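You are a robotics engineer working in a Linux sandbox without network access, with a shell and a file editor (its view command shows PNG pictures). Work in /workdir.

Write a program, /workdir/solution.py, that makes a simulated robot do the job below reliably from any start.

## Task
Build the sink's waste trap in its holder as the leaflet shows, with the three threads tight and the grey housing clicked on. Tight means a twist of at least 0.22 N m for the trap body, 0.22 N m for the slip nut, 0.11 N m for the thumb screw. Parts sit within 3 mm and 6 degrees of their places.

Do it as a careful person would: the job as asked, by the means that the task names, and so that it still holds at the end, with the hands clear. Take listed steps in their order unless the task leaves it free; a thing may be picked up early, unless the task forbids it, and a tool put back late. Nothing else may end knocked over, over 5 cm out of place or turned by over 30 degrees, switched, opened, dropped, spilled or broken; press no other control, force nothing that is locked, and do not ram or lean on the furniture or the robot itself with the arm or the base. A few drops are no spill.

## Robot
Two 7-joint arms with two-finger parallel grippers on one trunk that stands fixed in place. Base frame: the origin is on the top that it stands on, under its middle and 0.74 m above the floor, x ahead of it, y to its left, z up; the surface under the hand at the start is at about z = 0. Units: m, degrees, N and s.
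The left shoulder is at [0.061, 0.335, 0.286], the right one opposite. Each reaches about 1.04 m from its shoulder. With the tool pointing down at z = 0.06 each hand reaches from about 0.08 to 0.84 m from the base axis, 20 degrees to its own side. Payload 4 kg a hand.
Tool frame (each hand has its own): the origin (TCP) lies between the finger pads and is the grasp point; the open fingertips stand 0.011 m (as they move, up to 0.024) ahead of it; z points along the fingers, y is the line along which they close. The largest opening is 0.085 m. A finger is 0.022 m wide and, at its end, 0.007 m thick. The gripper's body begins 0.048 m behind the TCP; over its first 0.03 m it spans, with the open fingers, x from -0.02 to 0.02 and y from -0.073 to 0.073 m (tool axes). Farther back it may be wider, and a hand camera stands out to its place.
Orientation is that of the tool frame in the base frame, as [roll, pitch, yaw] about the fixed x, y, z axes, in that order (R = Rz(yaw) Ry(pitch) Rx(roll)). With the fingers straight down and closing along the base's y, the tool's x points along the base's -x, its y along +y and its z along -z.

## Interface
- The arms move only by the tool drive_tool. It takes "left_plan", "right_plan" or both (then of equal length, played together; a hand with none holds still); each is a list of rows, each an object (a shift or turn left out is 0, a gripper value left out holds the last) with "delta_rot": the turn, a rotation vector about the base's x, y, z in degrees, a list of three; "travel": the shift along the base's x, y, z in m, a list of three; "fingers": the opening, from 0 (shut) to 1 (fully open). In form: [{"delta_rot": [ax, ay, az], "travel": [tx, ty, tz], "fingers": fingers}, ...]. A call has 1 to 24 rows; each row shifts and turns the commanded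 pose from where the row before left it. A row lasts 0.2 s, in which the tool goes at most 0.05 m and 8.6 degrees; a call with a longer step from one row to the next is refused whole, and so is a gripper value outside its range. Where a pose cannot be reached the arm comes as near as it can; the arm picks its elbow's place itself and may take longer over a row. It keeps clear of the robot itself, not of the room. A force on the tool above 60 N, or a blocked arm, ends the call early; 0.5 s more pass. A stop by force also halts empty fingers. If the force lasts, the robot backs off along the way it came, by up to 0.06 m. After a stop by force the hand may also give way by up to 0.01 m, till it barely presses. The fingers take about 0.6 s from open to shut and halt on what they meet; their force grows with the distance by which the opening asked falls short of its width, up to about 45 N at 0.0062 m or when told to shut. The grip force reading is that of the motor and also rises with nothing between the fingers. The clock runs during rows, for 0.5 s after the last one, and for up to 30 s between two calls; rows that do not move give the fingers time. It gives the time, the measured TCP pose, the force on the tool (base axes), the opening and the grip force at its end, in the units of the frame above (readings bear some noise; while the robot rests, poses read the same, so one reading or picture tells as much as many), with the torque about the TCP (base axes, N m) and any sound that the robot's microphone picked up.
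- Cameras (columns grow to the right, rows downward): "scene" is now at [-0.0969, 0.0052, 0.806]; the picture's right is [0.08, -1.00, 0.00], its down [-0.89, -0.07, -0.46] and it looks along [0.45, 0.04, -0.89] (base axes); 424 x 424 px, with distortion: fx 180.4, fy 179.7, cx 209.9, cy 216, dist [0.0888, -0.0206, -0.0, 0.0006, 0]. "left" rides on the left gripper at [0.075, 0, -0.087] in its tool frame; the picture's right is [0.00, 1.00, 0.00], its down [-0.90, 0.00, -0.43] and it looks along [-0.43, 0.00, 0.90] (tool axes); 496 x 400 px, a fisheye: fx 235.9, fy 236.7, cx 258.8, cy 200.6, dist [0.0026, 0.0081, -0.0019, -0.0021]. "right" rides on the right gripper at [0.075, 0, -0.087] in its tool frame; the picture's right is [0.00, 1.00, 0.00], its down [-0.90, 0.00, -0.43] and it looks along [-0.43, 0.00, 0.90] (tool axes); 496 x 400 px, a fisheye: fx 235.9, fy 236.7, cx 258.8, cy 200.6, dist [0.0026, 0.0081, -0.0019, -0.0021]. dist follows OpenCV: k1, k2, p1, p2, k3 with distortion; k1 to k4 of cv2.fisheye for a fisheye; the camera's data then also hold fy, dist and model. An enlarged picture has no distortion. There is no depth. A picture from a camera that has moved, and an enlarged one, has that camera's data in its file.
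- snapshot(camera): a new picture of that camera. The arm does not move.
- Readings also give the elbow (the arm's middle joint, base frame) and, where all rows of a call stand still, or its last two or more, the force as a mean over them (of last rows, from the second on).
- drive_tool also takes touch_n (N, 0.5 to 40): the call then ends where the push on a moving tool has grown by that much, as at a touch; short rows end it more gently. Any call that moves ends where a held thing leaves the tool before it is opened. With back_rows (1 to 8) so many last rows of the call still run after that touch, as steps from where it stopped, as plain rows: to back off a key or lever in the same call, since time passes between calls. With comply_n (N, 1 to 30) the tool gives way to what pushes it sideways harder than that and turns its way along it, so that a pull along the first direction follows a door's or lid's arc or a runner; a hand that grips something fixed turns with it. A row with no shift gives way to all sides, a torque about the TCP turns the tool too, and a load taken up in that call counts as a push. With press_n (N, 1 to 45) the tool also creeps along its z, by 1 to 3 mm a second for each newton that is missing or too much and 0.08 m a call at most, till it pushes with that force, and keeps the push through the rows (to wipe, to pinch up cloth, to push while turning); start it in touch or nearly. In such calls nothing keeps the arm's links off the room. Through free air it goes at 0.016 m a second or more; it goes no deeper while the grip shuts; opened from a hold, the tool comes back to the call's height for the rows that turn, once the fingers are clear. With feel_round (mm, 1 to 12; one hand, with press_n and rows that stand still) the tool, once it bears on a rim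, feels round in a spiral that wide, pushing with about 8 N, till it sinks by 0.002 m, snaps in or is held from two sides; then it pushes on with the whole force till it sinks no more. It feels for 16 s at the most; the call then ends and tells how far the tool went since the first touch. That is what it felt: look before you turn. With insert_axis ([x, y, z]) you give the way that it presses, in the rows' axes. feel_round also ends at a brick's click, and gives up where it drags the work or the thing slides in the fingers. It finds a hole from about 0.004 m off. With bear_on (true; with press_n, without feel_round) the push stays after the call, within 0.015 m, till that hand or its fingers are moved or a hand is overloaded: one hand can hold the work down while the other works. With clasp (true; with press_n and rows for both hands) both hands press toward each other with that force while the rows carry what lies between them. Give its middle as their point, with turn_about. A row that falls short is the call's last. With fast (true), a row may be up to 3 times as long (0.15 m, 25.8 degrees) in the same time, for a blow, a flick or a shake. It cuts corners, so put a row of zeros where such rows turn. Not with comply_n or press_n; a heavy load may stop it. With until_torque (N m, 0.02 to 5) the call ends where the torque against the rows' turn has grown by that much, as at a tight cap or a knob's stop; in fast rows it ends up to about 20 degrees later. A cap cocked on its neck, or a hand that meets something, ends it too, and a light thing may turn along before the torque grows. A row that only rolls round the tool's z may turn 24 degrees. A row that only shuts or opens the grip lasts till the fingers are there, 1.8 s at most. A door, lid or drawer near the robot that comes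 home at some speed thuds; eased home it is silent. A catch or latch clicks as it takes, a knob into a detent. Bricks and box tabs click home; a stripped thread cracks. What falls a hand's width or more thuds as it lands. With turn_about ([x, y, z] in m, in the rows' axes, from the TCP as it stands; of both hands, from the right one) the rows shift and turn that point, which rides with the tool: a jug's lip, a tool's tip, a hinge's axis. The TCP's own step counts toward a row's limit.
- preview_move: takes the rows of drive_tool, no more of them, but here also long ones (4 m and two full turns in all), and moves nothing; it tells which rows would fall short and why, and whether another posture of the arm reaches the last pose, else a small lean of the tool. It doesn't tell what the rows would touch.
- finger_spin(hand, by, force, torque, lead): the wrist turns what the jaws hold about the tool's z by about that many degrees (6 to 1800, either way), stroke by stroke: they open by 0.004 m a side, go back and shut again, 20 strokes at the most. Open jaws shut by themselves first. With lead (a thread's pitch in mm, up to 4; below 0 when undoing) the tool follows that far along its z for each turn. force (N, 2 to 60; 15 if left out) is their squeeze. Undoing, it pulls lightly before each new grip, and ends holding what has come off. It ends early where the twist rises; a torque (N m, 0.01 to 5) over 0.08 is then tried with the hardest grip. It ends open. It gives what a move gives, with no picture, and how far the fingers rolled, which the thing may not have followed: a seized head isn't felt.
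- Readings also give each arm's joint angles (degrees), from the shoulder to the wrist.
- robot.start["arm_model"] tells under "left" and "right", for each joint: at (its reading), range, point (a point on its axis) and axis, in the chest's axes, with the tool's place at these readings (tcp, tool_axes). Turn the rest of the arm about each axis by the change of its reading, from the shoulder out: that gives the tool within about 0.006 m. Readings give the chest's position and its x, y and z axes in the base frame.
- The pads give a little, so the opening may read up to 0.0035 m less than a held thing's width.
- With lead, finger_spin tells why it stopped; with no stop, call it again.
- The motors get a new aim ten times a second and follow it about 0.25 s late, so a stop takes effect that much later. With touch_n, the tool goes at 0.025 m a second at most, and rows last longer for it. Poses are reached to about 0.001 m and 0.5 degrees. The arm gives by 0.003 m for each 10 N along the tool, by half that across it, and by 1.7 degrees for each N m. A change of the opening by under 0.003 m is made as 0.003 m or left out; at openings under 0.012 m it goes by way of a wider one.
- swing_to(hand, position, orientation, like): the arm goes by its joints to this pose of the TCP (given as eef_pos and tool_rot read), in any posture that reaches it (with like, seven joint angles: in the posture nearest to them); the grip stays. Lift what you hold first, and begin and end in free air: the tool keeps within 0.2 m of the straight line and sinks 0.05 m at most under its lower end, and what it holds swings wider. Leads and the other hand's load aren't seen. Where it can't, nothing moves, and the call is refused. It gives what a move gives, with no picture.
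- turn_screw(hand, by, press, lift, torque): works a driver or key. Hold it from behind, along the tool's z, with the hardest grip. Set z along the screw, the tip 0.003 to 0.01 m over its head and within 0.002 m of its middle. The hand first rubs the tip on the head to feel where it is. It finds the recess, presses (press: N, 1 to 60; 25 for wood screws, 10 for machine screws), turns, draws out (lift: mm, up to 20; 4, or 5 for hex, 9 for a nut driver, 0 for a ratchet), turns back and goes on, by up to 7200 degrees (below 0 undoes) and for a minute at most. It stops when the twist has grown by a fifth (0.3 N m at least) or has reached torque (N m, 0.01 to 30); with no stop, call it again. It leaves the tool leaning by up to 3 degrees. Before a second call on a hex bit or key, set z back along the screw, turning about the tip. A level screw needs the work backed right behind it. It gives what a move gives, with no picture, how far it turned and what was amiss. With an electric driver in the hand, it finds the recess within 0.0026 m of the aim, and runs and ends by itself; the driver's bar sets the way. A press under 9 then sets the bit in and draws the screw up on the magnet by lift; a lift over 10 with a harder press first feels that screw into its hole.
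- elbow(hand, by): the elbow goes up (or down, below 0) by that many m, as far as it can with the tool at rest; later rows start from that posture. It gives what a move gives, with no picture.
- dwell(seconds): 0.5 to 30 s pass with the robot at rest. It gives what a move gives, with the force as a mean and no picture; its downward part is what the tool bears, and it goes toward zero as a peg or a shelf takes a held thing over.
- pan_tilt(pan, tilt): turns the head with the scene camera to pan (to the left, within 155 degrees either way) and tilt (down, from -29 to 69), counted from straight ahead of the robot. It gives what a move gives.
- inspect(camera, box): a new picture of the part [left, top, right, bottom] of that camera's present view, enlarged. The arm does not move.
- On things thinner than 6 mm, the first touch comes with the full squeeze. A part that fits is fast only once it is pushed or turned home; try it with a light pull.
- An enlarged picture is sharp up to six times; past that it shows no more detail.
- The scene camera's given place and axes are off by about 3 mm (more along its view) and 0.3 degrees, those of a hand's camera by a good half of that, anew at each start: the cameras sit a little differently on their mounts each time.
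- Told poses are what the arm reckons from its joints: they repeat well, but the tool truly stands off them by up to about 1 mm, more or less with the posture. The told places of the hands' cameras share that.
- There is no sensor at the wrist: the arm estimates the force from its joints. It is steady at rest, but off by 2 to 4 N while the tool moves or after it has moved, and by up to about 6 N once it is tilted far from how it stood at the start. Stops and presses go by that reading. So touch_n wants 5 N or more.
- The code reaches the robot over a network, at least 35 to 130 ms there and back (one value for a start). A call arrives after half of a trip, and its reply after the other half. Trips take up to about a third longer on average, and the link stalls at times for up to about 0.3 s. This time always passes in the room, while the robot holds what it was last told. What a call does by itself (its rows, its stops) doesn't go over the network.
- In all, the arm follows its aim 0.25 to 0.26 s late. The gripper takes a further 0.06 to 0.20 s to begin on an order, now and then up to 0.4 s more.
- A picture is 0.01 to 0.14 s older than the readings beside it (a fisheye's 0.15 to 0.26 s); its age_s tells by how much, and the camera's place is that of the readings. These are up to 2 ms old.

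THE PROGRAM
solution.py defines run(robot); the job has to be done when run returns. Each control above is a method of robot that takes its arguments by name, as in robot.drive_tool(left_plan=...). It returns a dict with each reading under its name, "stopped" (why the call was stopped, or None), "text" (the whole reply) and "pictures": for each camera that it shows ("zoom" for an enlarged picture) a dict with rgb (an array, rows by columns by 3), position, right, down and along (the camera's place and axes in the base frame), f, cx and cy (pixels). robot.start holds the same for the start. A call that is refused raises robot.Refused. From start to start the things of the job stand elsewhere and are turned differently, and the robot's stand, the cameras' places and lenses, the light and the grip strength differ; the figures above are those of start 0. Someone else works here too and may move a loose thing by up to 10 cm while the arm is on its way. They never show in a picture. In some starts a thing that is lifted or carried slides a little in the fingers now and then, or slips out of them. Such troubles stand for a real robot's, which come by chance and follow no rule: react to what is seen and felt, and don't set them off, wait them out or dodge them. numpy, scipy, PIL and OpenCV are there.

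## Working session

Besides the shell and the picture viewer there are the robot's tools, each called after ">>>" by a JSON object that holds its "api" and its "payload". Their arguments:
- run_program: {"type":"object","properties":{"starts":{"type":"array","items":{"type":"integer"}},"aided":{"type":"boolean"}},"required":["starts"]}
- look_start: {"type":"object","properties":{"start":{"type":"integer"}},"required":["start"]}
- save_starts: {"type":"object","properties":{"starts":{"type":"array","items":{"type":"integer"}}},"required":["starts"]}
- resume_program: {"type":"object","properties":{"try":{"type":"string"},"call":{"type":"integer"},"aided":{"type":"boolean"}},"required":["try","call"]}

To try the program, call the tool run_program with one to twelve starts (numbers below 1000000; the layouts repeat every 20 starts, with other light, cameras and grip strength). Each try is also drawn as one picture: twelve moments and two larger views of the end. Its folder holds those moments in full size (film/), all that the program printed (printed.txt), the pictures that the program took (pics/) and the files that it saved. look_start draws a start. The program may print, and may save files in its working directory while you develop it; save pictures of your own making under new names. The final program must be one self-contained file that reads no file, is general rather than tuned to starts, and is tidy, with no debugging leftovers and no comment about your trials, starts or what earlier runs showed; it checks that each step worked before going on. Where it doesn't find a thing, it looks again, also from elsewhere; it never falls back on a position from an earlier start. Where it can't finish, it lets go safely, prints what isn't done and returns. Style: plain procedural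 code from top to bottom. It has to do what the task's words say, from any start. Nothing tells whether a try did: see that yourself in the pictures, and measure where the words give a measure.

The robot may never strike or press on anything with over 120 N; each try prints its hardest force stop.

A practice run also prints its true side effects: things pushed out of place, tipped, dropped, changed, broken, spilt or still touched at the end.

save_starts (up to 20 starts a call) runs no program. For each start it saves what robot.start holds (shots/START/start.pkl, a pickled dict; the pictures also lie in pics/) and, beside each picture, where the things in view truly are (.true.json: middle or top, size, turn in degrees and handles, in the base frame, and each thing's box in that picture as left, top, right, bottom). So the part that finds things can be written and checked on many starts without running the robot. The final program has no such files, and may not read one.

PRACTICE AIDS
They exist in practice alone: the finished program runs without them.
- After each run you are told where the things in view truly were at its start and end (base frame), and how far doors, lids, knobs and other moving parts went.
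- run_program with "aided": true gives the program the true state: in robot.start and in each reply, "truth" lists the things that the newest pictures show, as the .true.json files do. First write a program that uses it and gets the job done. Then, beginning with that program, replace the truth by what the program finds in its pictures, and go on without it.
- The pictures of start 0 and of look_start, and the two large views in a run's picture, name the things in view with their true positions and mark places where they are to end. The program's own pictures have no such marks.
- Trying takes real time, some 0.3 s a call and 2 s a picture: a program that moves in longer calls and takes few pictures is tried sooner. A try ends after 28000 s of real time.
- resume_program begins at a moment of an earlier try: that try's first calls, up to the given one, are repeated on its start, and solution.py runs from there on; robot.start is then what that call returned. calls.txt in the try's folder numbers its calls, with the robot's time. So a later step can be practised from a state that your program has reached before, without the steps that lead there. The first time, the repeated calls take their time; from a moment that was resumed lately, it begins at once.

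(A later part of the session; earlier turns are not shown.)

```bash
cd /workdir/dev; cat p7.py; cat log.py
```

```text
# ---------------------------------------------------------------- building

# Heights of each part's lower end above the table, in mm: where it first meets the trap, where it
# may be let go, the highest at which it counts as put in, and its seat; then the part that guides it.
STEPS = {'cup': (23, 18, 14, 12, 'holder'), 'seal': (74, 74.5, 68, 57.3, 'cup'),
         'tube': (74, 41, 39.5, 37, 'cup'), 'body': (74, 69.5, 69.5, 61, 'cup'),
         'pipe': (143, 101, 99.5, 97, 'body'), 'washer': (193, 193.5, 185, 143, 'pipe'),
         'nut': (193, 150, 149.5, 129, 'pipe'), 'housing': (193, 179, 178.5, 175, 'pipe'),
         'gasket': (221, 221.5, 220.5, 217.4, 'housing'), 'strainer': (222, 219, 215, 213, 'housing'),
         'screw': (216, 209, 208, 200, 'strainer')}
# Pitch in mm, and the twist to tighten to in N m: about twice the least that counts as tight.
THREADS = {'body': (2, 0.45), 'nut': (2, 0.42), 'screw': (1, 0.2)}
# The height of the dip tube's lower end when it hangs in the cup the wrong way up.
LUGS_UPSIDE_DOWN = 0.055
# How a ring may hang on a rim by one side: its tilt, how far it sags in mm, and its offset in radii.
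HANGING = (16, 7.5, 0.05), (26, 6.5, 0.08), (19, 4.5, 0.16), (30, 6, 0.24)
# The turn about the holder at which the body is set on, so that its outlet ends in line with the holder.
BODY_YAW = -70.5
ATTEMPTS = 8


def step_of(name):
    *heights, guide = STEPS[name]
    return dict(zip(('meets', 'release', 'put', 'seat'), np.array(heights) * MM), guide=guide)


def on_axis(height, axes=np.eye(3)):
    return frame(job['poses']['holder'][:3, 3] + height * Z, axes)


def near_axis(place, within):
    return 'holder' in job['poses'] and norm((place - job['poses']['holder'][:3, 3])[:2]) < within


def in_trap(name):
    return name in STEPS and name in job['poses'] and near_axis(job['poses'][name][:3, 3], 0.012)


def put_in(name):
    pose = job['poses'].get(name)
    return in_trap(name) and high_side(name, pose) < step_of(name)['put'] and (name in RINGS or pose[2, 2] > 0.99)


def poses_in_trap(name):
    """The poses that a part may have on the trap; a ring may also hang by one side."""
    step = step_of(name)
    centre = job['poses'][step['guide']][:3, 3] * [1, 1, 0]
    heights = np.arange(step['seat'] - 2 * MM, step['meets'] + 6 * MM, 3 * MM)
    if name == 'body':
        return [frame(centre + z * Z, about_z(yaw)) for z in heights[::2] for yaw in range(0, 360, 15)]
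    poses = [frame(centre + z * Z) for z in heights]
    for tilt, sag, drift in HANGING if name in RINGS else ():
        for out, along, _ in (about_z(yaw).T for yaw in range(0, 360, 30)):
            place = centre + (step['meets'] - sag * MM) * Z + drift * radius_of(name) * out
            poses.append(frame(place, turn(along, tilt)))
    return poses


def trap_as_seen(views, guide):
    """The parts that are built in, moved to where these views show one of them."""
    pose, built = job['poses'][guide], [(n, job['poses'][n]) for n in job['built']]
    quality, seen = refine(views, guide, pose, slides(X, Y), [(n, p) for n, p in built if n != guide], 1.5)
    shift = (seen - pose)[:3, 3] * (quality > 0.35 and near_axis(seen[:3, 3], 4 * MM))
    return [(n, shifted(p, shift)) for n, p in built]


def look_in_trap(hand, name):
    """Measures a part on the trap, at whatever height it sits; if it is not there, its place is forgotten."""
    def possible(pose):
        offset, tilt = pose[:3, 3] - seat[:3, 3], norm(pose[:2, 2])
        centred = norm(offset[:2]) < 3.5 * MM + 0.5 * radius_of(name) * tilt
        return centred and offset[2] > -3 * MM and not (tilt > 0.03 and buried(name, pose, others))

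    step, starts = step_of(name), poses_in_trap(name)
    white_on_white = job['poses'].pop(name, None) is not None and name in ('body', 'nut')
    seat = frame([*job['poses'][step['guide']][:2, 3], step['seat']])
    job['last_seen'][name] = seat[:3, 3]
    shown = [(name, start) for start in starts[::3] + starts[-1:]]
    views, others = [close_up(hand, *shown, margin=5 * MM)], [(n, job['poses'][n]) for n in job['built']]
    if name in RINGS:
        # From one side alone, a ring that hangs aslant looks much like one that lies deeper.
        views += close_up_from_aside(hand, *shown, margin=5 * MM)
        others = trap_as_seen(views, step['guide'])
    starts = [start for start in starts if has_colour(views[0], name, start, others)] or [seat]
    shifts = np.vstack([lattice(X, Y, 2.3 * MM, 0.75 * MM) + z * MM * Z for z in (-1, 0, 1)])
    level = [start for start in starts if start[2, 2] > 0.999] or [seat]
    freedoms = slides(X, Y, Z) + tilts(Z) * (name == 'body')
    fits = [best_fit(views, name, level, shifts, lambda *_: freedoms, others, possible)]
    if name in RINGS:
        fits.append(best_fit(views, name, starts, shifts, all_freedoms, others, possible))
    quality, pose = max(fits, key=first)
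    if not good_fit(name, quality + 0.22 * white_on_white):
        raise Setback(f'the {name} is not to be seen on the trap')
    job['poses'][name] = pose
    return pose


def stand_over_trap(name, yaws=range(0, 360, 45)):
    """Takes an empty hand to where it can see this part on the trap."""
    top = step_of(name)['meets'] + height_of(name)
    tools = [on_axis(top + lift, downward(yaw)) for lift in (0.06, 0.1) for yaw in yaws]
    hand = visit(sorted(HANDS, key=lambda h: norm((tool_of(h) - tools[0])[:3, 3])), tools)
    if not hand:
        raise Setback('no hand can get over the trap')
    return hand


def plan_set_in(grip):
    """Where a part that is held this way is brought over the trap, as (room, its pose there, joints)."""
    name, step = grip['name'], step_of(grip['name'])
    if name == 'body':
        yaws = [heading(job['poses']['holder'][:3, 0]) + BODY_YAW]
    else:
        yaws = heading((tool_of(grip['hand']) @ grip['held'])[:3, 0]) + wrap(np.arange(0, 360, 30))
    low = step['meets' if name in RINGS else 'put']
    rise = max(job['poses'][n][2, 3] + height_of(n) for n in ['holder', *job['built']]) + 0.025 - low
    room, target, joints = put_down_option(grip, [on_axis(low, about_z(yaw)) for yaw in yaws],
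                                           obstacles('holder', *job['built']), rise, 0.012)
    return room, shifted(target, rise * Z) if room > 0 else None, joints


def suits_trap(grip, room):
    """Whether a grip is from above and, for the body, leaves this room with the outlet turned as it must be."""
    return lean_of(grip['held']) < 28 and (grip['name'] != 'body' or plan_set_in(grip)[0] > room)


def line_up(grip):
    """Brings a held part to just above the trap, by a picture that shows both."""
    hand, name = grip['hand'], grip['name']
    meets, guide = step_of(name)['meets'], step_of(name)['guide']
    room, target, joints = plan_set_in(grip)
    if room < 1.5 * MM:
        raise Setback('there is no room for the hand at the trap')
    travel(hand, joints, target @ inverse(grip['held']))
    pose = fit_held(close_up(hand, (name, tool_of(hand) @ grip['held']), margin=0.014), grip)
    place = job['poses'][guide][:2, 3]
    for gap in (0.012, 0.012, 0.012):
        tool = stood_upright(pose, [*place, meets + gap]) @ inverse(grip['held'])
        if creep(hand, shifted(tool, (tool_of(hand)[2, 3] - tool[2, 3]) * Z)) or creep(hand, tool):
            raise Setback(f'the {name} touched something on its way in')
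        drive(hand, [{}] * 3)
        view = close_up(hand, (name, tool_of(hand) @ grip['held']), (guide, job['poses'][guide]), margin=3 * MM)
        before = grip['held']
        pose = fit_held(view, grip)
        others = [(name, pose), *[(n, job['poses'][n]) for n in job['built'] if n != guide]]
        quality, seen = refine([view], guide, job['poses'][guide], slides(X, Y), others, 1.5)
        if quality > 0.35 and near_axis(seen[:3, 3], 4 * MM):
            place = seen[:2, 3]
        if norm((before - grip['held'])[:3] * [0.03, 0.03, 0.03, 1]) < 2 * MM:
            break
    settle(hand, stood_upright(pose, [*place, meets + 4 * MM]) @ inverse(grip['held']), step=0.004)


def height_held(grip):
    return (tool_of(grip['hand']) @ grip['held'])[2, 3]


def lower(grip, height):
    """Lowers a held part straight down until it touches or is at this height."""
    hand = grip['hand']
    creep(hand, shifted(tool_of(hand), (height - height_held(grip)) * Z), touch=6, step=2 * MM)
    return height_held(grip)


def find_hexagon(grip):
    """Turns the cup on the holder's rim under a light push until its foot drops in."""
    hand = grip['hand']
    way = -np.sign(joints_of(hand)[6]) * -SIDE[hand] or 1
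    for _ in range(10):
        if height_held(grip) < step_of('cup')['meets'] - 2.2 * MM:
            return
        foot = (tool_of(hand) @ grip['held'])[:3, 3] - tool_of(hand)[:3, 3]
        drive(hand, [{'delta_rot': [0, 0, 1.4 * way]}] * 5, press_n=7, insert_axis=[0, 0, -1], turn_about=foot.tolist())


def set_in(grip):
    """Puts a held part on the trap, as far as it goes by itself, and lets go of it."""
    hand, name, step = grip['hand'], grip['name'], step_of(grip['name'])
    line_up(grip)
    if name in RINGS:
        tips = fingertip_height(tool_of(hand), grip['width'])
        fall = min(tips - step['release'], height_held(grip) - step['meets'] + 2 * MM)
        creep(hand, shifted(tool_of(hand), -fall * Z), touch=6, step=MM)
    elif lower(grip, step['seat'] - 2 * MM) > step['release']:
        if name == 'tube' and abs(height_held(grip) - LUGS_UPSIDE_DOWN) < 3 * MM:
            grip['held'] = grip['held'] @ frame(height_of(name) * Z, about_y(180))
            raise Setback('the tube is upside down')
        if name == 'cup':
            find_hexagon(grip)
        else:
            feel_for_hole(hand)
        if lower(grip, step['seat'] - 2 * MM) > step['release']:
            raise Setback(f'the {name} does not go in')
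    let_go(hand, 0.05)
    look_in_trap(hand, name)


def caught_on_rim(name):
    return name in RINGS and in_trap(name) and not put_in(name) and near_axis(job['poses'][name][:3, 3], 4 * MM)


def press_down(name):
    """Pushes the side by which a ring has caught down past the rim, with the shut fingers."""
    def fingers_at(radius, height):
        tips = centre + (bore + radius) * out + (step['meets'] + height) * Z
        return frame(tips + tip_reach(0) * Z, tool_of(hand)[:3, :3])

    step, pose, bore = step_of(name), job['poses'][name], SOLIDS[name][0]['corners'][:, 0].min()
    centre = job['poses'][step['guide']][:3, 3] * [1, 1, 0]
    out = unit(pose[:3, 2] * [-1, -1, 0])
    crest = apply(pose, height_of(name) * Z) + (bore + 2 * MM) * unit(Z - pose[2, 2] * pose[:3, 2])
    hand = stand_over_trap(name, heading(out) + np.array([90, -90, 70, -70, 110, -110]))
    set_fingers(hand, 0)
    settle(hand, frame(crest + (tip_reach(0) + 5 * MM) * Z, tool_of(hand)[:3, :3]), 0.7 * MM, 0.012)
    if creep(hand, fingers_at(2 * MM, 0.5 * MM), touch=8, step=2 * MM):
        # The ring lies on top of the rim, so the fingertips first have to drag it to the middle.
        drive(hand, [{}] * 2 + [{'travel': (0.5 * MM * out).tolist()}] * 6, press_n=5, insert_axis=[0, 0, -1])
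    else:
        creep(hand, fingers_at(8 * MM, 0.5 * MM), touch=6, step=2 * MM)
        creep(hand, fingers_at(8 * MM, -5 * MM), touch=6, step=2 * MM)
    move(hand, shifted(tool_of(hand), 0.06 * Z), 0.012)
    set_fingers(hand, 0.07)
    look_in_trap(hand, name)


def free_caught_ring(name):
    for _ in range(2):
        if caught_on_rim(name):
            press_down(name)


def grip_in_trap(name, hands=HANDS):
    """Brings open fingers around a part on the trap, from straight above; gives the grip."""
    posts = obstacles(name, 'holder', *job['built'])
    grips = grip_options(name, job['poses'][name], (0,), posts, hands)
    if not grips:
        raise Setback(f'no hand can get at the {name} on the trap')
    near = [grip for grip in grips if norm(tool_of(grip['hand'])[:3, 3] - job['poses'][name][:3, 3]) < 0.25]
    grip = max(near or grips, key=lambda g: min(g['room'], 0.012) - 3e-5 * abs(g['joints'][6]))
    reach_in(grip['hand'], approach(grip))
    return grip


def hold_housing():
    """One hand takes the housing from the side, so that it does not turn with the screw."""
    options = []
    balls, posts = gripper_balls(0.068), obstacles(*ORDER[ORDER.index('pipe'):])
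    for hand in HANDS:
        for yaw in range(0, 360, 10):
            tool = pinch(job['poses']['housing'][:3, 3] + 5 * MM * Z, 0.04, downward(yaw, 89))
            outside = shifted(tool, -0.08 * tool[:3, 2])
            room, joints = posture(hand, [outside, tool], balls, posts)
            options.append((room - 0.005 * abs(tool[0, 2]), hand, joints, outside, tool))
    room, hand, joints, outside, tool = max(options, key=first)
    if room < 0:
        raise Setback('no hand can hold the housing')
    prepare_fingers(hand, 0.068)
    travel(hand, joints, outside)
    job['steadying'] = hand
    pose = job['poses']['housing']
    view = close_up(hand, ('housing', pose))
    quality, seen = refine([view], 'housing', pose, slides(X, Y), neighbours('housing', pose), 1.5)
    tool = shifted(tool, (seen - pose)[:3, 3] * (quality > 0.35))
    if creep(hand, tool, touch=10) > 3 * MM:
        raise Setback('something is in the way beside the housing')
    settle(hand, tool)
    set_fingers(hand, 0.03)
    if abs(width_of(hand) - 0.039) > 4 * MM:
        raise Setback('the fingers did not get hold of the housing')


def release_housing():
    hand = job['steadying']
    set_fingers(hand, 0.068)
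    tool = tool_of(hand)
    inside = 0.08 + (tool[:3, 3] - job['poses']['housing'][:3, 3]) @ tool[:3, 2]
    move(hand, shifted(tool, -max(inside, 0) * tool[:3, 2]), 0.012)
    job['steadying'] = None


def twist_at_stop(reason, asked):
    """The twist at which a spin has stopped; nought if it has stopped for another reason."""
    told = re.search(r'at about ([\d.]+) N m', reason)
    return float(told[1]) if told else asked * ('torque asked' in reason)


def tighten(name):
    """Spins a threaded part down until the twist says that it is tight, and checks its height."""
    pitch, torque = THREADS[name]
    if name == 'screw':
        hold_housing()
    grip = grip_in_trap(name, [hand for hand in HANDS if hand != job['steadying']])
    hand, centre, tight = grip['hand'], tool_of(grip['hand'])[:2, 3], 0
    set_fingers(hand, grip['width'] - 5 * MM)
    if abs(width_of(hand) - grip['width']) > 3.5 * MM:
        del job['poses'][name]
        raise Setback(f'the fingers did not get hold of the {name}')
    lowest = tool_of(hand)[2, 3] - job['poses'][name][2, 3] + step_of(name)['seat']
    for _ in range(9):
        reply = act('finger_spin', hand=hand, by=720, force=20, torque=torque, lead=pitch)
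        tool = tool_of(hand)
        if reply['stopped'] and twist_at_stop(reply['stopped'], torque) < 0.75 * torque:
            raise Setback(f"the {name} could not be turned: {reply['stopped']}")
        tight = tight + 1 if reply['stopped'] else 0
< truncated lines 307-325 >
..., 0)
    settle(hand, shifted(tool, 0.025 * Z), MM)
    if creep(hand, shifted(tool, -3 * MM * Z), touch=6, step=2 * MM) > 7 * MM:
        raise Setback('something is in the way over the housing')
    for push in (15, 22, 30, 38):
        heard = heard or drive(hand, [{}] * 6, press_n=push, insert_axis=[0, 0, -1]).get('heard')
    move(hand, shifted(tool, 0.07 * Z), 0.012)
    set_fingers(hand, 0.07)
    height = look_in_trap(hand, 'housing')[2, 3]
    job['pushes'] += 1
    if height > step_of('housing')['seat'] + 2 * MM or not (heard or job['pushes'] > 1):
        raise Setback('the housing has not clicked on')


def clear_site(names):
    """Moves the loose parts that the growing trap would shut in."""
    for name in names:
        if name in job['poses'] and not job['load'] and name not in job['cleared'] and shut_in(name):
            regrip(name)
        job['cleared'].add(name)


def install(name):
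    if name in ('cup', 'body'):
        clear_site(['body'] if name == 'cup' else ORDER[ORDER.index('pipe'):])
    if job['setbacks'] and name not in THREADS and in_trap(name):
        job['last_seen'][name] = job['poses'].pop(name)[:3, 3]
    if name == 'screw':
        locate('block')
    locate(name)
    free_caught_ring(name)
    if not put_in(name):
        set_in(fetch(name))
        free_caught_ring(name)
    if not put_in(name):
        raise Setback(f'the {name} sits too high')
    if name in THREADS:
        tighten(name)
    elif name == 'housing':
        click_housing()
    if name in RINGS:
        job['poses'][name] = frame([*job['poses'][step_of(name)['guide']][:2, 3], step_of(name)['seat']])
    job['built'].append(name)


def persist(step, *arguments):
    """Does a step, and after each setback backs off and tries again."""
    for attempt in range(ATTEMPTS):
        job['setbacks'] = attempt
        try:
            step(*arguments)
            return True
        except Setback as trouble:
            print(f'Setback: {trouble}.')
            withdraw()
    return False


def begin(robot):
    no_posts = np.zeros((0, 5))
    job.update(robot=robot, now=robot.start, mount={camera: np.eye(4) for camera in (*HANDS, 'scene')}, lens={},
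               poses={}, last_seen={}, unproven=set(), doubts=[], clutter=no_posts, bystanders=no_posts, rail=no_posts,
               load={}, steadying=None, handled=set(), cleared=set(), built=[], pushes=0,
               setbacks=0, chance=np.random.default_rng(0))
    for hand in HANDS:
        lens = job['lens'][hand] = view_of(robot.start['pictures'][hand], hand)
        lens['on_tool'] = inverse(tool_of(hand)) @ lens['told']
        tone = tones(lens['rgb']).reshape(-1, 3)
        lens['table'] = np.median(tone[(tone[:, 1] > 0.03) & (tone[:, 2] > 0.12)], 0)


def clear_the_view():
    """Draws both hands back from over the work and swings them aside."""
    rows = [{'travel': [-0.03, 0, 0.03]}] * 3
    act('drive_tool', left_plan=rows, right_plan=rows)
    for hand in HANDS:
        swing_along(hand, PARKED)


def leave_off():
    """Puts down what is still held and takes the hands aside."""
    for hand in list(job['load']):
        put_down(hand)
    for hand in HANDS:
        park(hand)


def set_down_here():
    """Lowers what is still held until it bears on something, and lets go of it there."""
    for hand in list(job['load']):
        tool = tool_of(hand)
        creep(hand, shifted(tool, -tool[2, 3] * Z), touch=6)
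        let_go(hand)


def run(robot):
    begin(robot)
    if persist(clear_the_view) and persist(get_bearings):
        for name in ORDER:
            if not persist(install, name):
                break
    if not persist(leave_off):
        persist(set_down_here)
    left = [name for name in ORDER if name not in job['built']]
    if 'body' not in left and angle_between(job['poses']['body'][:3, 0], -job['poses']['holder'][:3, 1]) > 9:
        left.append('the outlet in line with the holder')
    print('Not done: ' + ', '.join(left) + '.' if left else 'The trap is built, tight and clicked on.')


# ======== development logging
import pickle, time, os, traceback
np.set_printoptions(precision=4, suppress=True, linewidth=200)
TN = {'cup':'trap cup','seal':'cup seal','tube':'dip tube','pipe':'inlet pipe','washer':'pipe washer','gasket':'waste gasket','strainer':'waste strainer','body':'trap body','nut':'slip nut','housing':'waste housing','screw':'thumb screw','block':'screw block'}
L = {'n': 0, 'truth': {}, 'file': None, 'depth': 0, 'cpu': time.process_time(), 'k': 0}
def log(*a):
    if L['file'] is None: L['file'] = open('log.txt', 'w')
    print(f"{L['n']:4d} {job['now'].get('t', 0):7.1f} " + '  ' * L['depth'] + ' '.join(str(x) for x in a), file=L['file'], flush=True)
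def mm(v): return '[' + ' '.join(f'{x * 1000:.1f}' for x in v) + ']'
def ps(p): return f"{mm(p[:3, 3])} tilt {angle_between(p[:3, 2], Z):.1f} yaw {heading(p[:3, 0]):.0f}"
def tr(name, pose=None):
    t = L['truth'].get(TN.get(name))
    if not t or t[0] < L['n']: return ''
    t = t[1]
    d = '' if pose is None else ' err ' + mm(middle_of(name, pose) - t['centre'])
    return f"| TRUE {mm(t['centre'])} tilt {t['tilt']} yaw {t['yaw']} z {mm(t['foot_top_z'])}{d}"
_act = act
def act(name, **arguments):
    cpu = time.process_time() - L['cpu']
    if L['n'] > 1250 or time.time() - L.setdefault('t0', time.time()) > 3000: raise RuntimeError('too long')
    try: r = _act(name, **arguments)
    except Setback as e:
        log('REFUSED', name, e); raise
    L['n'] += 1; L['cpu'] = time.process_time()
    for t in r.get('truth') or []: L['truth'][t['name']] = (L['n'], t)
    hand = arguments.get('hand') or ('left' if 'left_plan' in arguments else 'right' if 'right_plan' in arguments else None)
    opts = {k: (np.round(v, 3).tolist() if isinstance(v, list) else v) for k, v in arguments.items() if k not in ('left_plan', 'right_plan', 'hand', 'position', 'orientation', 'like')}
    rows = arguments.get('left_plan') or arguments.get('right_plan')
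    s = f". {name[:6]} {(hand or '-')[0]} " + (f"{len(rows)}r " if rows else '') + (f"f={rows[0]['fingers'] * 85:.1f} " if rows and 'fingers' in rows[0] else '') + (str(opts) if opts else '')
    if hand: s += f" -> {mm(r[hand + '_eef_pos'])} F{np.round(r[hand + '_wrist_force'], 1)} w{r[hand + '_gripper_width'] * 1000:.1f} j7 {r[hand + '_joint angles'][6]:.0f}"
    if r.get('stopped'): s += f" STOP {r['stopped']}"
    if r.get('heard'): s += f" HEARD {r['heard']}"
    extra = [l for l in r.get('text', '').split('\n') if l and not l.startswith(('t:', 'left', 'right', 'chest', 'head', 'stopped', 'heard'))]
    if name in ('finger_spin',) or 'feel_round' in arguments or 'until_torque' in arguments: s += f" M{r[hand + '_moment']} {extra}"
    if cpu > 1.5: s += f' cpu {cpu:.1f}'
    log(s)
    return r
def picture(tag, view, items):
    L['k'] += 1
    name = f"v{L['n']:04d}_{tag}"
    im = np.ascontiguousarray(view['rgb'][:, :, ::-1]).astype(np.uint8)
    meta = {k: x for k, x in view.items() if isinstance(k, str) and k not in ('rgb', 'tones', *SHADES)}
    meta.update(png=cv2.imencode('.png', im)[1], items=items, table=job['lens'][view['camera']]['table'], tool=tool_of(view['camera']), width=width_of(view['camera']), truth={k: t for k, (n, t) in L['truth'].items() if n == L['n']}, poses=dict(job['poses']), built=list(job['built']))
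    pickle.dump(meta, open(name + '.pkl', 'wb'))
    for n, pose, others in items:
        p, w = visible_edges(view, n, pose, others, 2.5 * MM)
        for u in project(view, apply(pose, p)): cv2.circle(im, tuple(int(round(x * 8)) for x in u), 7, (0, 255, 0), -1, cv2.LINE_AA, 3)
    cv2.putText(im, name, (4, 16), 0, 0.55, (0, 0, 255), 2)
    cv2.imwrite(name + '.jpg', im)
_best_fit = best_fit
def best_fit(views, name, starts, shifts, freedoms, others=(), possible=lambda p: True):
    q, pose = _best_fit(views, name, starts, shifts, freedoms, others, possible)
    if not L.get('held'):
        log(f'fit{len(views)} {name} q={q:.2f}', ps(pose), tr(name, pose))
        for k, view in enumerate(views): picture(name + ['', '_b'][k], view, [(name, pose, others)])
    return q, pose
_has_colour = has_colour
def has_colour(view, name, pose, others=()):
    if name not in RINGS: return True
    points = apply(pose, skin_points(view, name, pose))
    points = points[unhidden(points, view['pose'][:3, 3], others, view['boxes'])]
    L.setdefault('col', []).append(round(float(sample(likeness(view, COLOURS[name]), project(view, points)).mean()), 2) if len(points) > 3 else -1)
    return _has_colour(view, name, pose, others)
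_fit_held = fit_held
def fit_held(view, grip):
    before = tool_of(grip['hand']) @ grip['held']
    pose = before
    try:
        L['held'] = True; pose = _fit_held(view, grip)
        q = refine([view], grip['name'], pose, slides(Z), (), 0.5)[0]
        log(f"held {grip['name']} q={q:.2f}", ps(pose), 'moved', mm(pose[:3, 3] - before[:3, 3]), tr(grip['name'], pose))
        return pose
    finally:
        L['held'] = False; picture('held_' + grip['name'], view, [(grip['name'], pose, ())])
def traced(fn, show=lambda *a: '', result=lambda r: ''):
    def wrapper(*a, **k):
        log(f'> {fn.__name__}', show(*a))
        L['depth'] += 1; L['col'] = []
        try: r = fn(*a, **k)
        except Setback as e:
            log(f'!! {fn.__name__}: {e}', L['col'][:30] or ''); raise
        finally: L['depth'] -= 1
        if result(r): log(f'< {fn.__name__}', result(r), ('colour ' + str(L['col'][:30])) if L['col'] and fn.__name__.startswith('look') else '')
        return r
    return wrapper
def gs(g): return f"{g['name']} {g['hand']} lean {lean_of(g['held']):.0f} w {g['width'] * 1000:.1f} room {g['room'] * 1000:.1f}"
def strs(*a): return ' '.join(gs(x) if isinstance(x, dict) and 'held' in x else x if isinstance(x, str) else '' for x in a)
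for _n in 'study search survey look_where_left look_down get_bearings pick_up put_down regrip withdraw line_up find_hexagon set_in press_down grip_in_trap hold_housing release_housing tighten click_housing leave_off let_go stand_over_trap'.split():
    if _n in globals(): globals()[_n] = traced(globals()[_n], strs)
look_at = traced(look_at, strs, ps); look_in_trap = traced(look_in_trap, strs, ps)
calibrate = traced(calibrate, strs, lambda r: ps(r) + ' mounts ' + ' '.join(mm(job['mount'][h][:3, 3]) + str(Rotation.from_matrix(job['mount'][h][:3, :3]).as_rotvec(degrees=True).round(2)) for h in HANDS))
plan_set_in = traced(plan_set_in, strs, lambda r: f'room {r[0] * 1000:.1f} ' + (ps(r[1]) if r[1] is not None else ''))
lower = traced(lower, strs, lambda r: f'{r * 1000:.1f}')
_travel = travel
def travel(hand, joints, pose=None):
    grip = job['load'].get(hand); salt, *drops = open('/workdir/dev/inject.txt').read().split()
    if grip and grip['name'] in drops and grip['name'] not in job.setdefault('dropped', set()):
        rng = np.random.default_rng([int(salt), ORDER.index(grip['name']), int(1e3 * job['poses']['holder'][0, 3]), int(1e3 * (1 + job['poses']['holder'][1, 3]))])
        share, early = rng.uniform(0.05, 0.95), rng.random() < 0.4
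        if early or near_axis(forward(hand, joints)[2][:3, 3], 0.05):
            job['dropped'].add(grip['name']); park(other(hand))
            way = [joints_of(hand), *find_way(hand, joints, tool_balls(hand), obstacles())]
            ends = np.cumsum([np.abs(b - a).max() + 1 for a, b in zip(way, way[1:])]); k = int(np.searchsorted(ends, share * ends[-1]))
            for stop in way[1:k + 1]: swing_along(hand, stop)
            swing_along(hand, way[k + 1] + (way[k] - way[k + 1]) * (ends[k] - share * ends[-1]) / (ends[k] - (ends[k - 1] if k else 0)))
            log('DROP', grip['name'], ps(tool_of(hand) @ grip['held']))
            v = rng.normal(0, 0.008, 3) * [1, 1, 0]
            drive(hand, [{'fingers': min(1, (grip['width'] + 0.014) / 0.085), 'travel': v.tolist()}] + [{'travel': v.tolist()}] + [{}] * 3); squeeze(grip)
            raise Setback('injected drop')
    return _travel(hand, joints, pose)
_identify = identify
def identify(view):
    before = set(job['poses']); _identify(view)
    for n in job['poses']:
        if n not in before: log('found', n, ps(job['poses'][n]))
    log('missing', missing())
_install = traced(install, strs)
def slim(v): return {k: x for k, x in v.items() if isinstance(k, str)} if isinstance(v, dict) else v
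def install(name):
    state = {k: v for k, v in job.items() if k not in ('robot', 'now', 'overview')}
    state['now'] = {k: v for k, v in job['now'].items() if k != 'pictures'}
    if L.get('ov') is not job['overview']:
        L['ov'] = job['overview']; L['ovf'] = os.path.abspath(f"overview_{L['n']}.pkl")
        pickle.dump({k: (x.astype(np.float16) if getattr(x, 'ndim', 0) > 1 and x.size > 1000 and x.dtype.kind == 'f' and k != 'table' else x) for k, x in slim(job['overview']).items() if k not in SHADES and k != 'table'} | {'corner': job['overview']['table'][0, 0]}, open(L['ovf'], 'wb'))
    pickle.dump((L['n'], name, state, os.path.basename(L['ovf'])), open(f"job_{L['n']:04d}_{name}.pkl", 'wb'))
    if ORDER[ORDER.index(name) - 1] in open('/workdir/dev/until.txt').read().split() and job['built']: raise RuntimeError('until')
    return _install(name)
def restore(path):
    n, name, state, ovf = pickle.load(open(path, 'rb'))
    job.update(setbacks=0, chance=np.random.default_rng(0), bystanders=state['clutter'], unproven=set()); job.update(state); L['n'] = n
    ov = pickle.load(open(os.path.join(os.path.dirname(path), ovf), 'rb'))
    ov = {k: (x.astype(np.float32) if getattr(x, 'dtype', None) == np.float16 else x) for k, x in ov.items()}
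    h, w = ov['shown'].shape; c = ov.pop('corner')
    ov['table'] = np.dstack([*np.meshgrid(c[0] - CELL * np.arange(h), c[1] - CELL * np.arange(w), indexing='ij'), np.zeros((h, w))])
    job['overview'] = dict(ov, boxes=())
    return name
_run = run
def run(robot):
    t0 = time.time()
    try:
        if robot.start['t'] > 0:
            job['robot'] = robot
            import glob
            folder = open('/workdir/dev/resume.txt').read().strip()
            files = [f for pattern in folder.split() for f in sorted(glob.glob(pattern + '/job_*.pkl'))]
            def off(f):
                now = pickle.load(open(f, 'rb'))[2]['now']
                return 0.01 * abs(now['t'] - robot.start['t']) + sum(norm(np.subtract(now[h + '_eef_pos'], robot.start[h + '_eef_pos'])) for h in HANDS)
            f = min(files, key=off)
            begun = restore(f); job['now'] = {**job['now'], **robot.start}; log('resumed', f)
            for name in ORDER[ORDER.index(begun):]:
                if not persist(install, name) or name in open('/workdir/dev/until.txt').read().split(): break
            persist(leave_off); print('built', job['built'])
        else: _run(robot)
    except Exception:
        log(traceback.format_exc()); print(traceback.format_exc()[-600:])
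    log('end; real', round(time.time() - t0), 'cpu', round(time.process_time()))
```

```bash
cd /workdir/runs; sed -n 305,326p ../dev/p7.py; cat 083_start500/printed.txt | head -20; ls 083_start500/pics | sed 's/\.json//; s/\.png//' | uniq | tr '\n' ' ' | cut -c1-3500; cat ../dev/mont.py; cat ../dev/dbg.py | head -60; cat ../dev/inject.txt; cat ../dev/resume.txt
```

```text
            raise Setback(f"the {name} could not be turned: {reply['stopped']}")
        tight = tight + 1 if reply['stopped'] else 0
        if tight == 2:
            break
        settle(hand, frame([*centre, max(tool[2, 3], lowest)], aligning(tool[:3, 2], -Z) @ tool[:3, :3]))
    set_fingers(hand, opening_for(grip['width']))
    move(hand, backed(tool_of(hand), 0.06), 0.012, rest=3)
    height = look_in_trap(hand, name)[2, 3]
    if job['steadying']:
        park(hand)
        release_housing()
    if tight < 2 or height > step_of(name)['seat'] + 2.5 * MM:
        raise Setback(f'the {name} is not tight yet')


def click_housing():
    """Pushes the housing down on the pipe with the shut fingers on its hub, until it is heard to click."""
    hand, heard = stand_over_trap('housing'), None
    hub = apply(look_in_trap(hand, 'housing'), SOLIDS['housing'][1]['corners'][:, 1].max() * Z)
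    tool = frame(hub + tip_reach(0) * Z, tool_of(hand)[:3, :3])
    set_fingers(hand, 0)
    settle(hand, shifted(tool, 0.025 * Z), MM)
Setback: the arm was stopped: stopped (left hand): the held thing left the tool; the commanded pose is now the measured one.
Setback: the fingers did not get hold of the strainer.
Setback: the strainer is nowhere to be seen.
Setback: the strainer is nowhere to be seen.
Setback: the strainer is nowhere to be seen.
Setback: the strainer is nowhere to be seen.
Setback: the strainer is nowhere to be seen.
Setback: the strainer is nowhere to be seen.
Setback: the strainer is nowhere to be seen.
Not done: strainer, screw.
000_left 000_right 000_scene 010_scene 011_zoom 012_zoom 013_zoom 014_zoom 015_zoom 016_zoom 017_zoom 018_zoom 023_zoom 027_zoom 031_zoom 034_zoom 038_zoom 041_zoom 049_zoom 053_zoom 057_zoom 060_zoom 064_zoom 067_zoom 076_zoom 091_zoom 096_zoom 1002_zoom 1005_zoom 1008_right 1009_zoom 1014_left 1015_zoom 1022_right 1023_zoom 1028_left 1029_zoom 1033_right 1034_zoom 1037_right 1038_zoom 1043_left 1044_zoom 1050_right 1051_zoom 1054_zoom 1057_zoom 105_zoom 1061_zoom 1064_zoom 1069_scene 1070_zoom 1071_zoom 1072_zoom 1073_zoom 1074_zoom 1075_zoom 1076_zoom 1077_zoom 1080_left 1081_zoom 1085_left 1086_zoom 1089_left 1090_zoom 1095_right 1096_zoom 1099_zoom 1102_zoom 1107_right 1108_zoom 1113_left 1114_zoom 111_zoom 1120_right 1121_zoom 1127_left 1128_zoom 1132_right 1133_zoom 1136_right 1137_zoom 1142_left 1143_zoom 1149_right 1150_zoom 1153_zoom 1156_zoom 1160_zoom 1163_zoom 1167_scene 1168_zoom 1169_zoom 1170_zoom 1171_zoom 1172_zoom 1173_zoom 1174_zoom 1175_zoom 1178_left 1179_zoom 1183_left 1184_zoom 1187_left 1188_zoom 1193_right 1194_zoom 1197_zoom 1200_zoom 1204_right 1205_zoom 1210_left 1211_zoom 1217_right 1218_zoom 121_zoom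 1223_left 1224_zoom 1229_right 1230_zoom 1233_right 1234_zoom 1239_left 1240_zoom 125_zoom 134_zoom 136_zoom 146_zoom 157_zoom 161_zoom 168_zoom 177_zoom 201_right 202_zoom 205_zoom 208_zoom 213_zoom 223_zoom 235_zoom 238_zoom 242_zoom 256_zoom 263_zoom 273_zoom 285_zoom 289_zoom 294_zoom 299_zoom 321_zoom 325_zoom 340_zoom 344_zoom 352_zoom 358_zoom 367_zoom 371_zoom 380_zoom 382_zoom 392_zoom 401_zoom 405_zoom 413_zoom 418_zoom 438_zoom 445_zoom 459_zoom 463_zoom 472_zoom 475_zoom 485_zoom 490_zoom 501_zoom 505_zoom 514_zoom 516_zoom 526_zoom 537_right 538_zoom 541_zoom 544_zoom 549_scene 550_zoom 551_zoom 552_zoom 553_zoom 554_zoom 555_zoom 556_zoom 557_zoom 560_left 561_zoom 565_left 566_zoom 569_zoom 572_zoom 575_zoom 578_zoom 581_left 582_zoom 588_right 589_zoom 592_zoom 595_zoom 599_zoom 602_zoom 605_right 606_zoom 612_left 613_zoom 619_right 620_zoom 625_left 626_zoom 630_right 631_zoom 634_right 635_zoom 641_left 642_zoom 648_right 649_zoom 652_zoom 655_zoom 659_scene 660_zoom 661_zoom 662_zoom 663_zoom 664_zoom 665_zoom 666_zoom 667_zoom 670_left 671_zoom 675_left 676_zoom 679_left 680_zoom 685_right 686_zoom 689_zoom 692_zoom 695_zoom 699_zoom 703_right 704_zoom 709_left 710_zoom 716_right 717_zoom 722_left 723_zoom 728_right 729_zoom 732_right 733_zoom 738_left 739_zoom 745_right 746_zoom 749_zoom 752_zoom 756_zoom 759_zoom 764_scene 765_zoom 766_zoom 767_zoom 768_zoom 769_zoom 770_zoom 771_zoom 772_zoom 775_left 776_zoom 780_left 781_zoom 784_left 785_zoom 790_right 791_zoom 794_zoom 797_zoom 802_right 803_zoom 809_left 810_zoom 816_right 817_zoom 822_left 823_zoom 827_right 828_zoom 831_right 832_zoom 837_left 838_zoom 845_right 846_zoom 849_zoom 852_zoom 856_zoom 859_zoom 862_zoom 865_zoom 869_scene 870_zoom 871_zoom 872_zoom 873_zoom 874_zoom 875_zoom 876_zoom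 877_zoom 880_left 881_zoom 885_left 886_zoom 889_left 890_zoom 895_right 896_zoom 899_zoom 902_zoom 906_right 907_zoom 913_left 914_zoom 920_right 921_zoom 926_left 927_zoom 931_right 932_zoom 935_right 936_zoom 941_left 942_zoom 948_right 949_zoom 952_zoom 955_zoom 959_zoom 962_zoom 966_scene 967_zoom 968_zoom 969_zoom 970_zoom 971_zoom 972_zoom 973_zoom 974_zoom 977_left 978_zoom 982_left 983_zoom 986_left 987_zoom 992_right 993_zoom 996_zoom 999_zoom 
import sys,cv2,numpy as np
# mont.py out cols size files...
out,cols,sz=sys.argv[1],int(sys.argv[2]),int(sys.argv[3]); ims=[]
for f in sys.argv[4:]:
    im=cv2.imread(f); h,w=im.shape[:2]; s=sz/max(h,w); im=cv2.resize(im,(int(w*s),int(h*s)),interpolation=cv2.INTER_AREA if s<1 else cv2.INTER_CUBIC)
    cv2.putText(im,'/'.join(f.split('/')[-2:])[-28:-4],(2,12),0,0.42,(0,255,255),1); ims.append(im)
H=max(i.shape[0] for i in ims);W=max(i.shape[1] for i in ims)
rows=-(-len(ims)//cols); M=np.zeros((rows*H,cols*W,3),np.uint8)
for k,i in enumerate(ims): M[k//cols*H:k//cols*H+i.shape[0],k%cols*W:k%cols*W+i.shape[1]]=i
cv2.imwrite(out,M)

import pickle
np.set_printoptions(precision=4, suppress=True, linewidth=170)
def begin_dbg(robot):
    job.update(robot=robot, now=robot.start, mount={c: np.eye(4) for c in (*HANDS, 'scene')}, lens={})
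    for hand in HANDS:
        lens = view_of(robot.start['pictures'][hand], hand)
        lens['on_tool'] = inverse(tool_of(hand)) @ lens['told']
        job['lens'][hand] = lens
def keep(name, view):
    v = {k: x for k, x in view.items() if isinstance(k, str)}; v['rgb'] = v['rgb'].astype(np.uint8)
    v['now'] = {k: x for k, x in job['now'].items() if k not in ('pictures', 'text')}
    pickle.dump(v, open(name + '.pkl', 'wb'))
def load(f):
    v = pickle.load(open(f, 'rb')); v['rgb'] = v['rgb'].astype(np.float32); return v
def brief(h, tag=''):
    r = job['now']
    print(tag, 't', r['t'], h[0], r[h+'_eef_pos'], 'F', r[h+'_wrist_force'], 'M', r[h+'_moment'], 'w', r[h+'_gripper_width'], r[h+'_gripper_force'], r['stopped'] or '', [l for l in r['text'].split('\n') if ':' not in l or not l.startswith(('t:','left','right','chest','head'))])
def overlay(view, items, scale=1):
    im = cv2.resize(np.ascontiguousarray(view['rgb'][:, :, ::-1]).astype(np.uint8), None, fx=scale, fy=scale, interpolation=cv2.INTER_CUBIC)
    for name, pose, others, boxes in items:
        p, w = visible_edges(view, name, pose, others, boxes, 2 * MM)
        for u in (project(view, apply(pose, p)) + .5) * scale - .5: cv2.circle(im, tuple(int(round(x * 8)) for x in u), 6, (0, 255, 0), -1, cv2.LINE_AA, 3)
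    return im
1
/workdir/runs/074_start312
```

View /workdir/runs/083_start503/film.png

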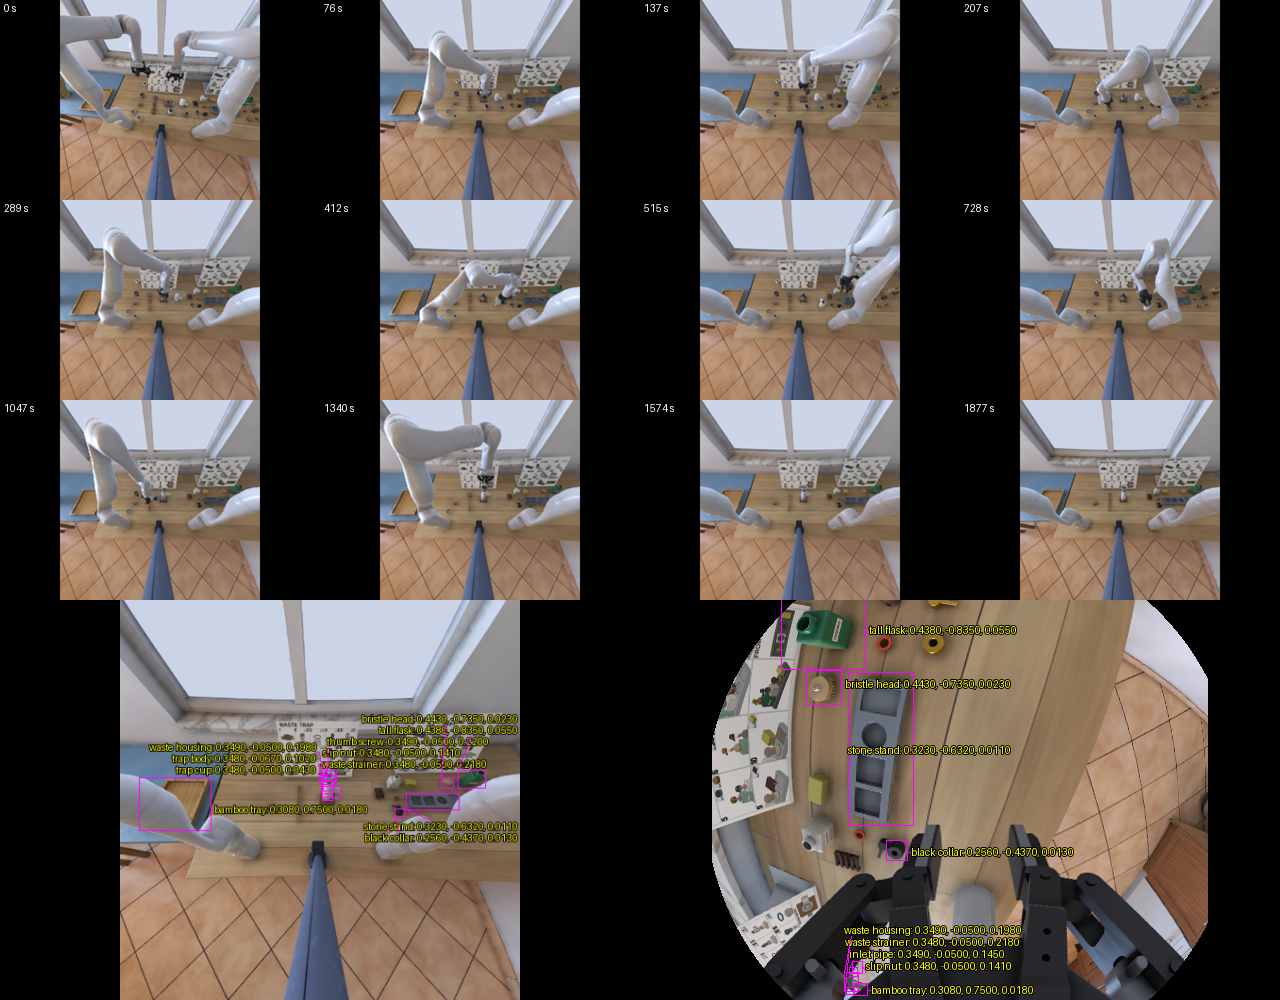

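View /workdir/runs/083_start507/film.png

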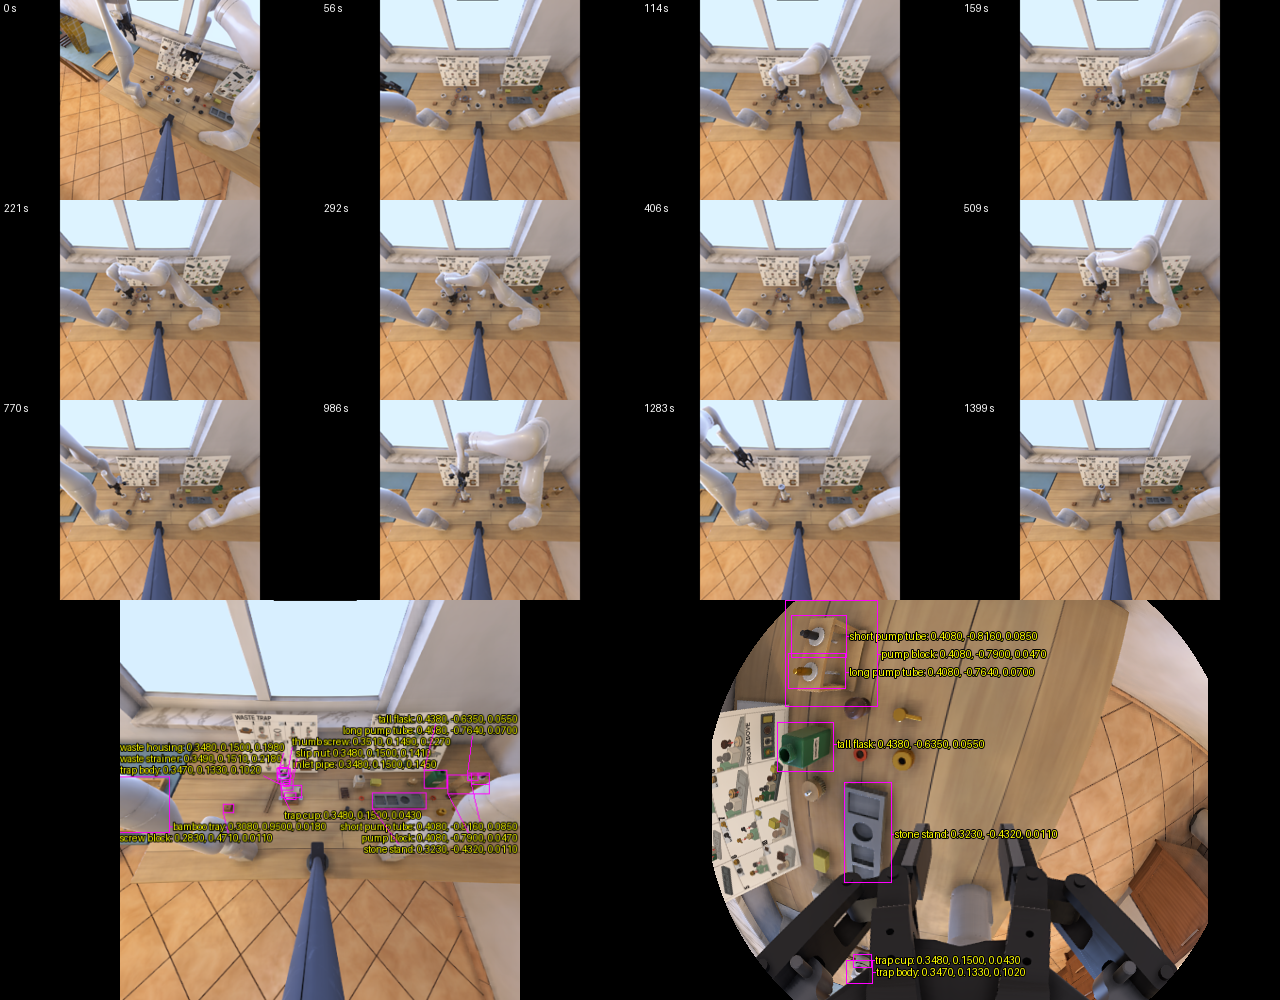

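```bash
cd /workdir/runs/083_start500/pics; python3 ../../../dev/mont.py /tmp/a.png 4 400 526_zoom.png 537_right.png 538_zoom.png 541_zoom.png 544_zoom.png 549_scene.png 555_zoom.png 569_zoom.png 572_zoom.png 588_right.png 589_zoom.png 592_zoom.png; cd ../../083_start507; ls pics | sed 's/\.json//; s/\.png//' | uniq | tr '\n' ' ' | rev | cut -c1-600 | rev; cd ../083_start503;  ls pics | sed 's/\.json//; s/\.png//' | uniq | tr '\n' ' '
```

```text
000_left 000_right 000_scene 008_scene 009_zoom 010_zoom 011_zoom 012_zoom 013_zoom 014_zoom 015_zoom 016_zoom 021_zoom 025_zoom 029_zoom 032_zoom 036_zoom 039_zoom 049_zoom 052_zoom 056_zoom 059_zoom 063_zoom 066_zoom 071_zoom 083_zoom 088_zoom 101_zoom 106_zoom 121_zoom 125_zoom 131_zoom 133_zoom 145_zoom 158_zoom 162_zoom 168_zoom 174_zoom 194_right 195_zoom 199_zoom 202_zoom 213_zoom 223_zoom 239_zoom 242_zoom 247_zoom 260_zoom 269_zoom 278_zoom 297_right 298_zoom 302_zoom 305_zoom 314_zoom 326_zoom 339_zoom 342_zoom 347_zoom 358_zoom 368_zoom 377_zoom 388_zoom 392_zoom 404_zoom 408_zoom 430_zoom 437_zoom 449_zoom 453_zoom 461_zoom 468_zoom 479_zoom 483_zoom 491_zoom 493_zoom 499_zoom 514_zoom 518_zoom 524_zoom 528_zoom 548_zoom 554_zoom 564_zoom 568_zoom 573_zoom 576_zoom 584_zoom 590_zoom 602_zoom 606_zoom 614_zoom 616_zoom 628_zoom 639_zoom 643_zoom 652_zoom 659_zoom 673_zoom 674_zoom 675_zoom 684_zoom 693_zoom 703_zoom 707_zoom 712_zoom 720_zoom 729_zoom 760_zoom bash: rev: command not found
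bash: rev: command not found
```

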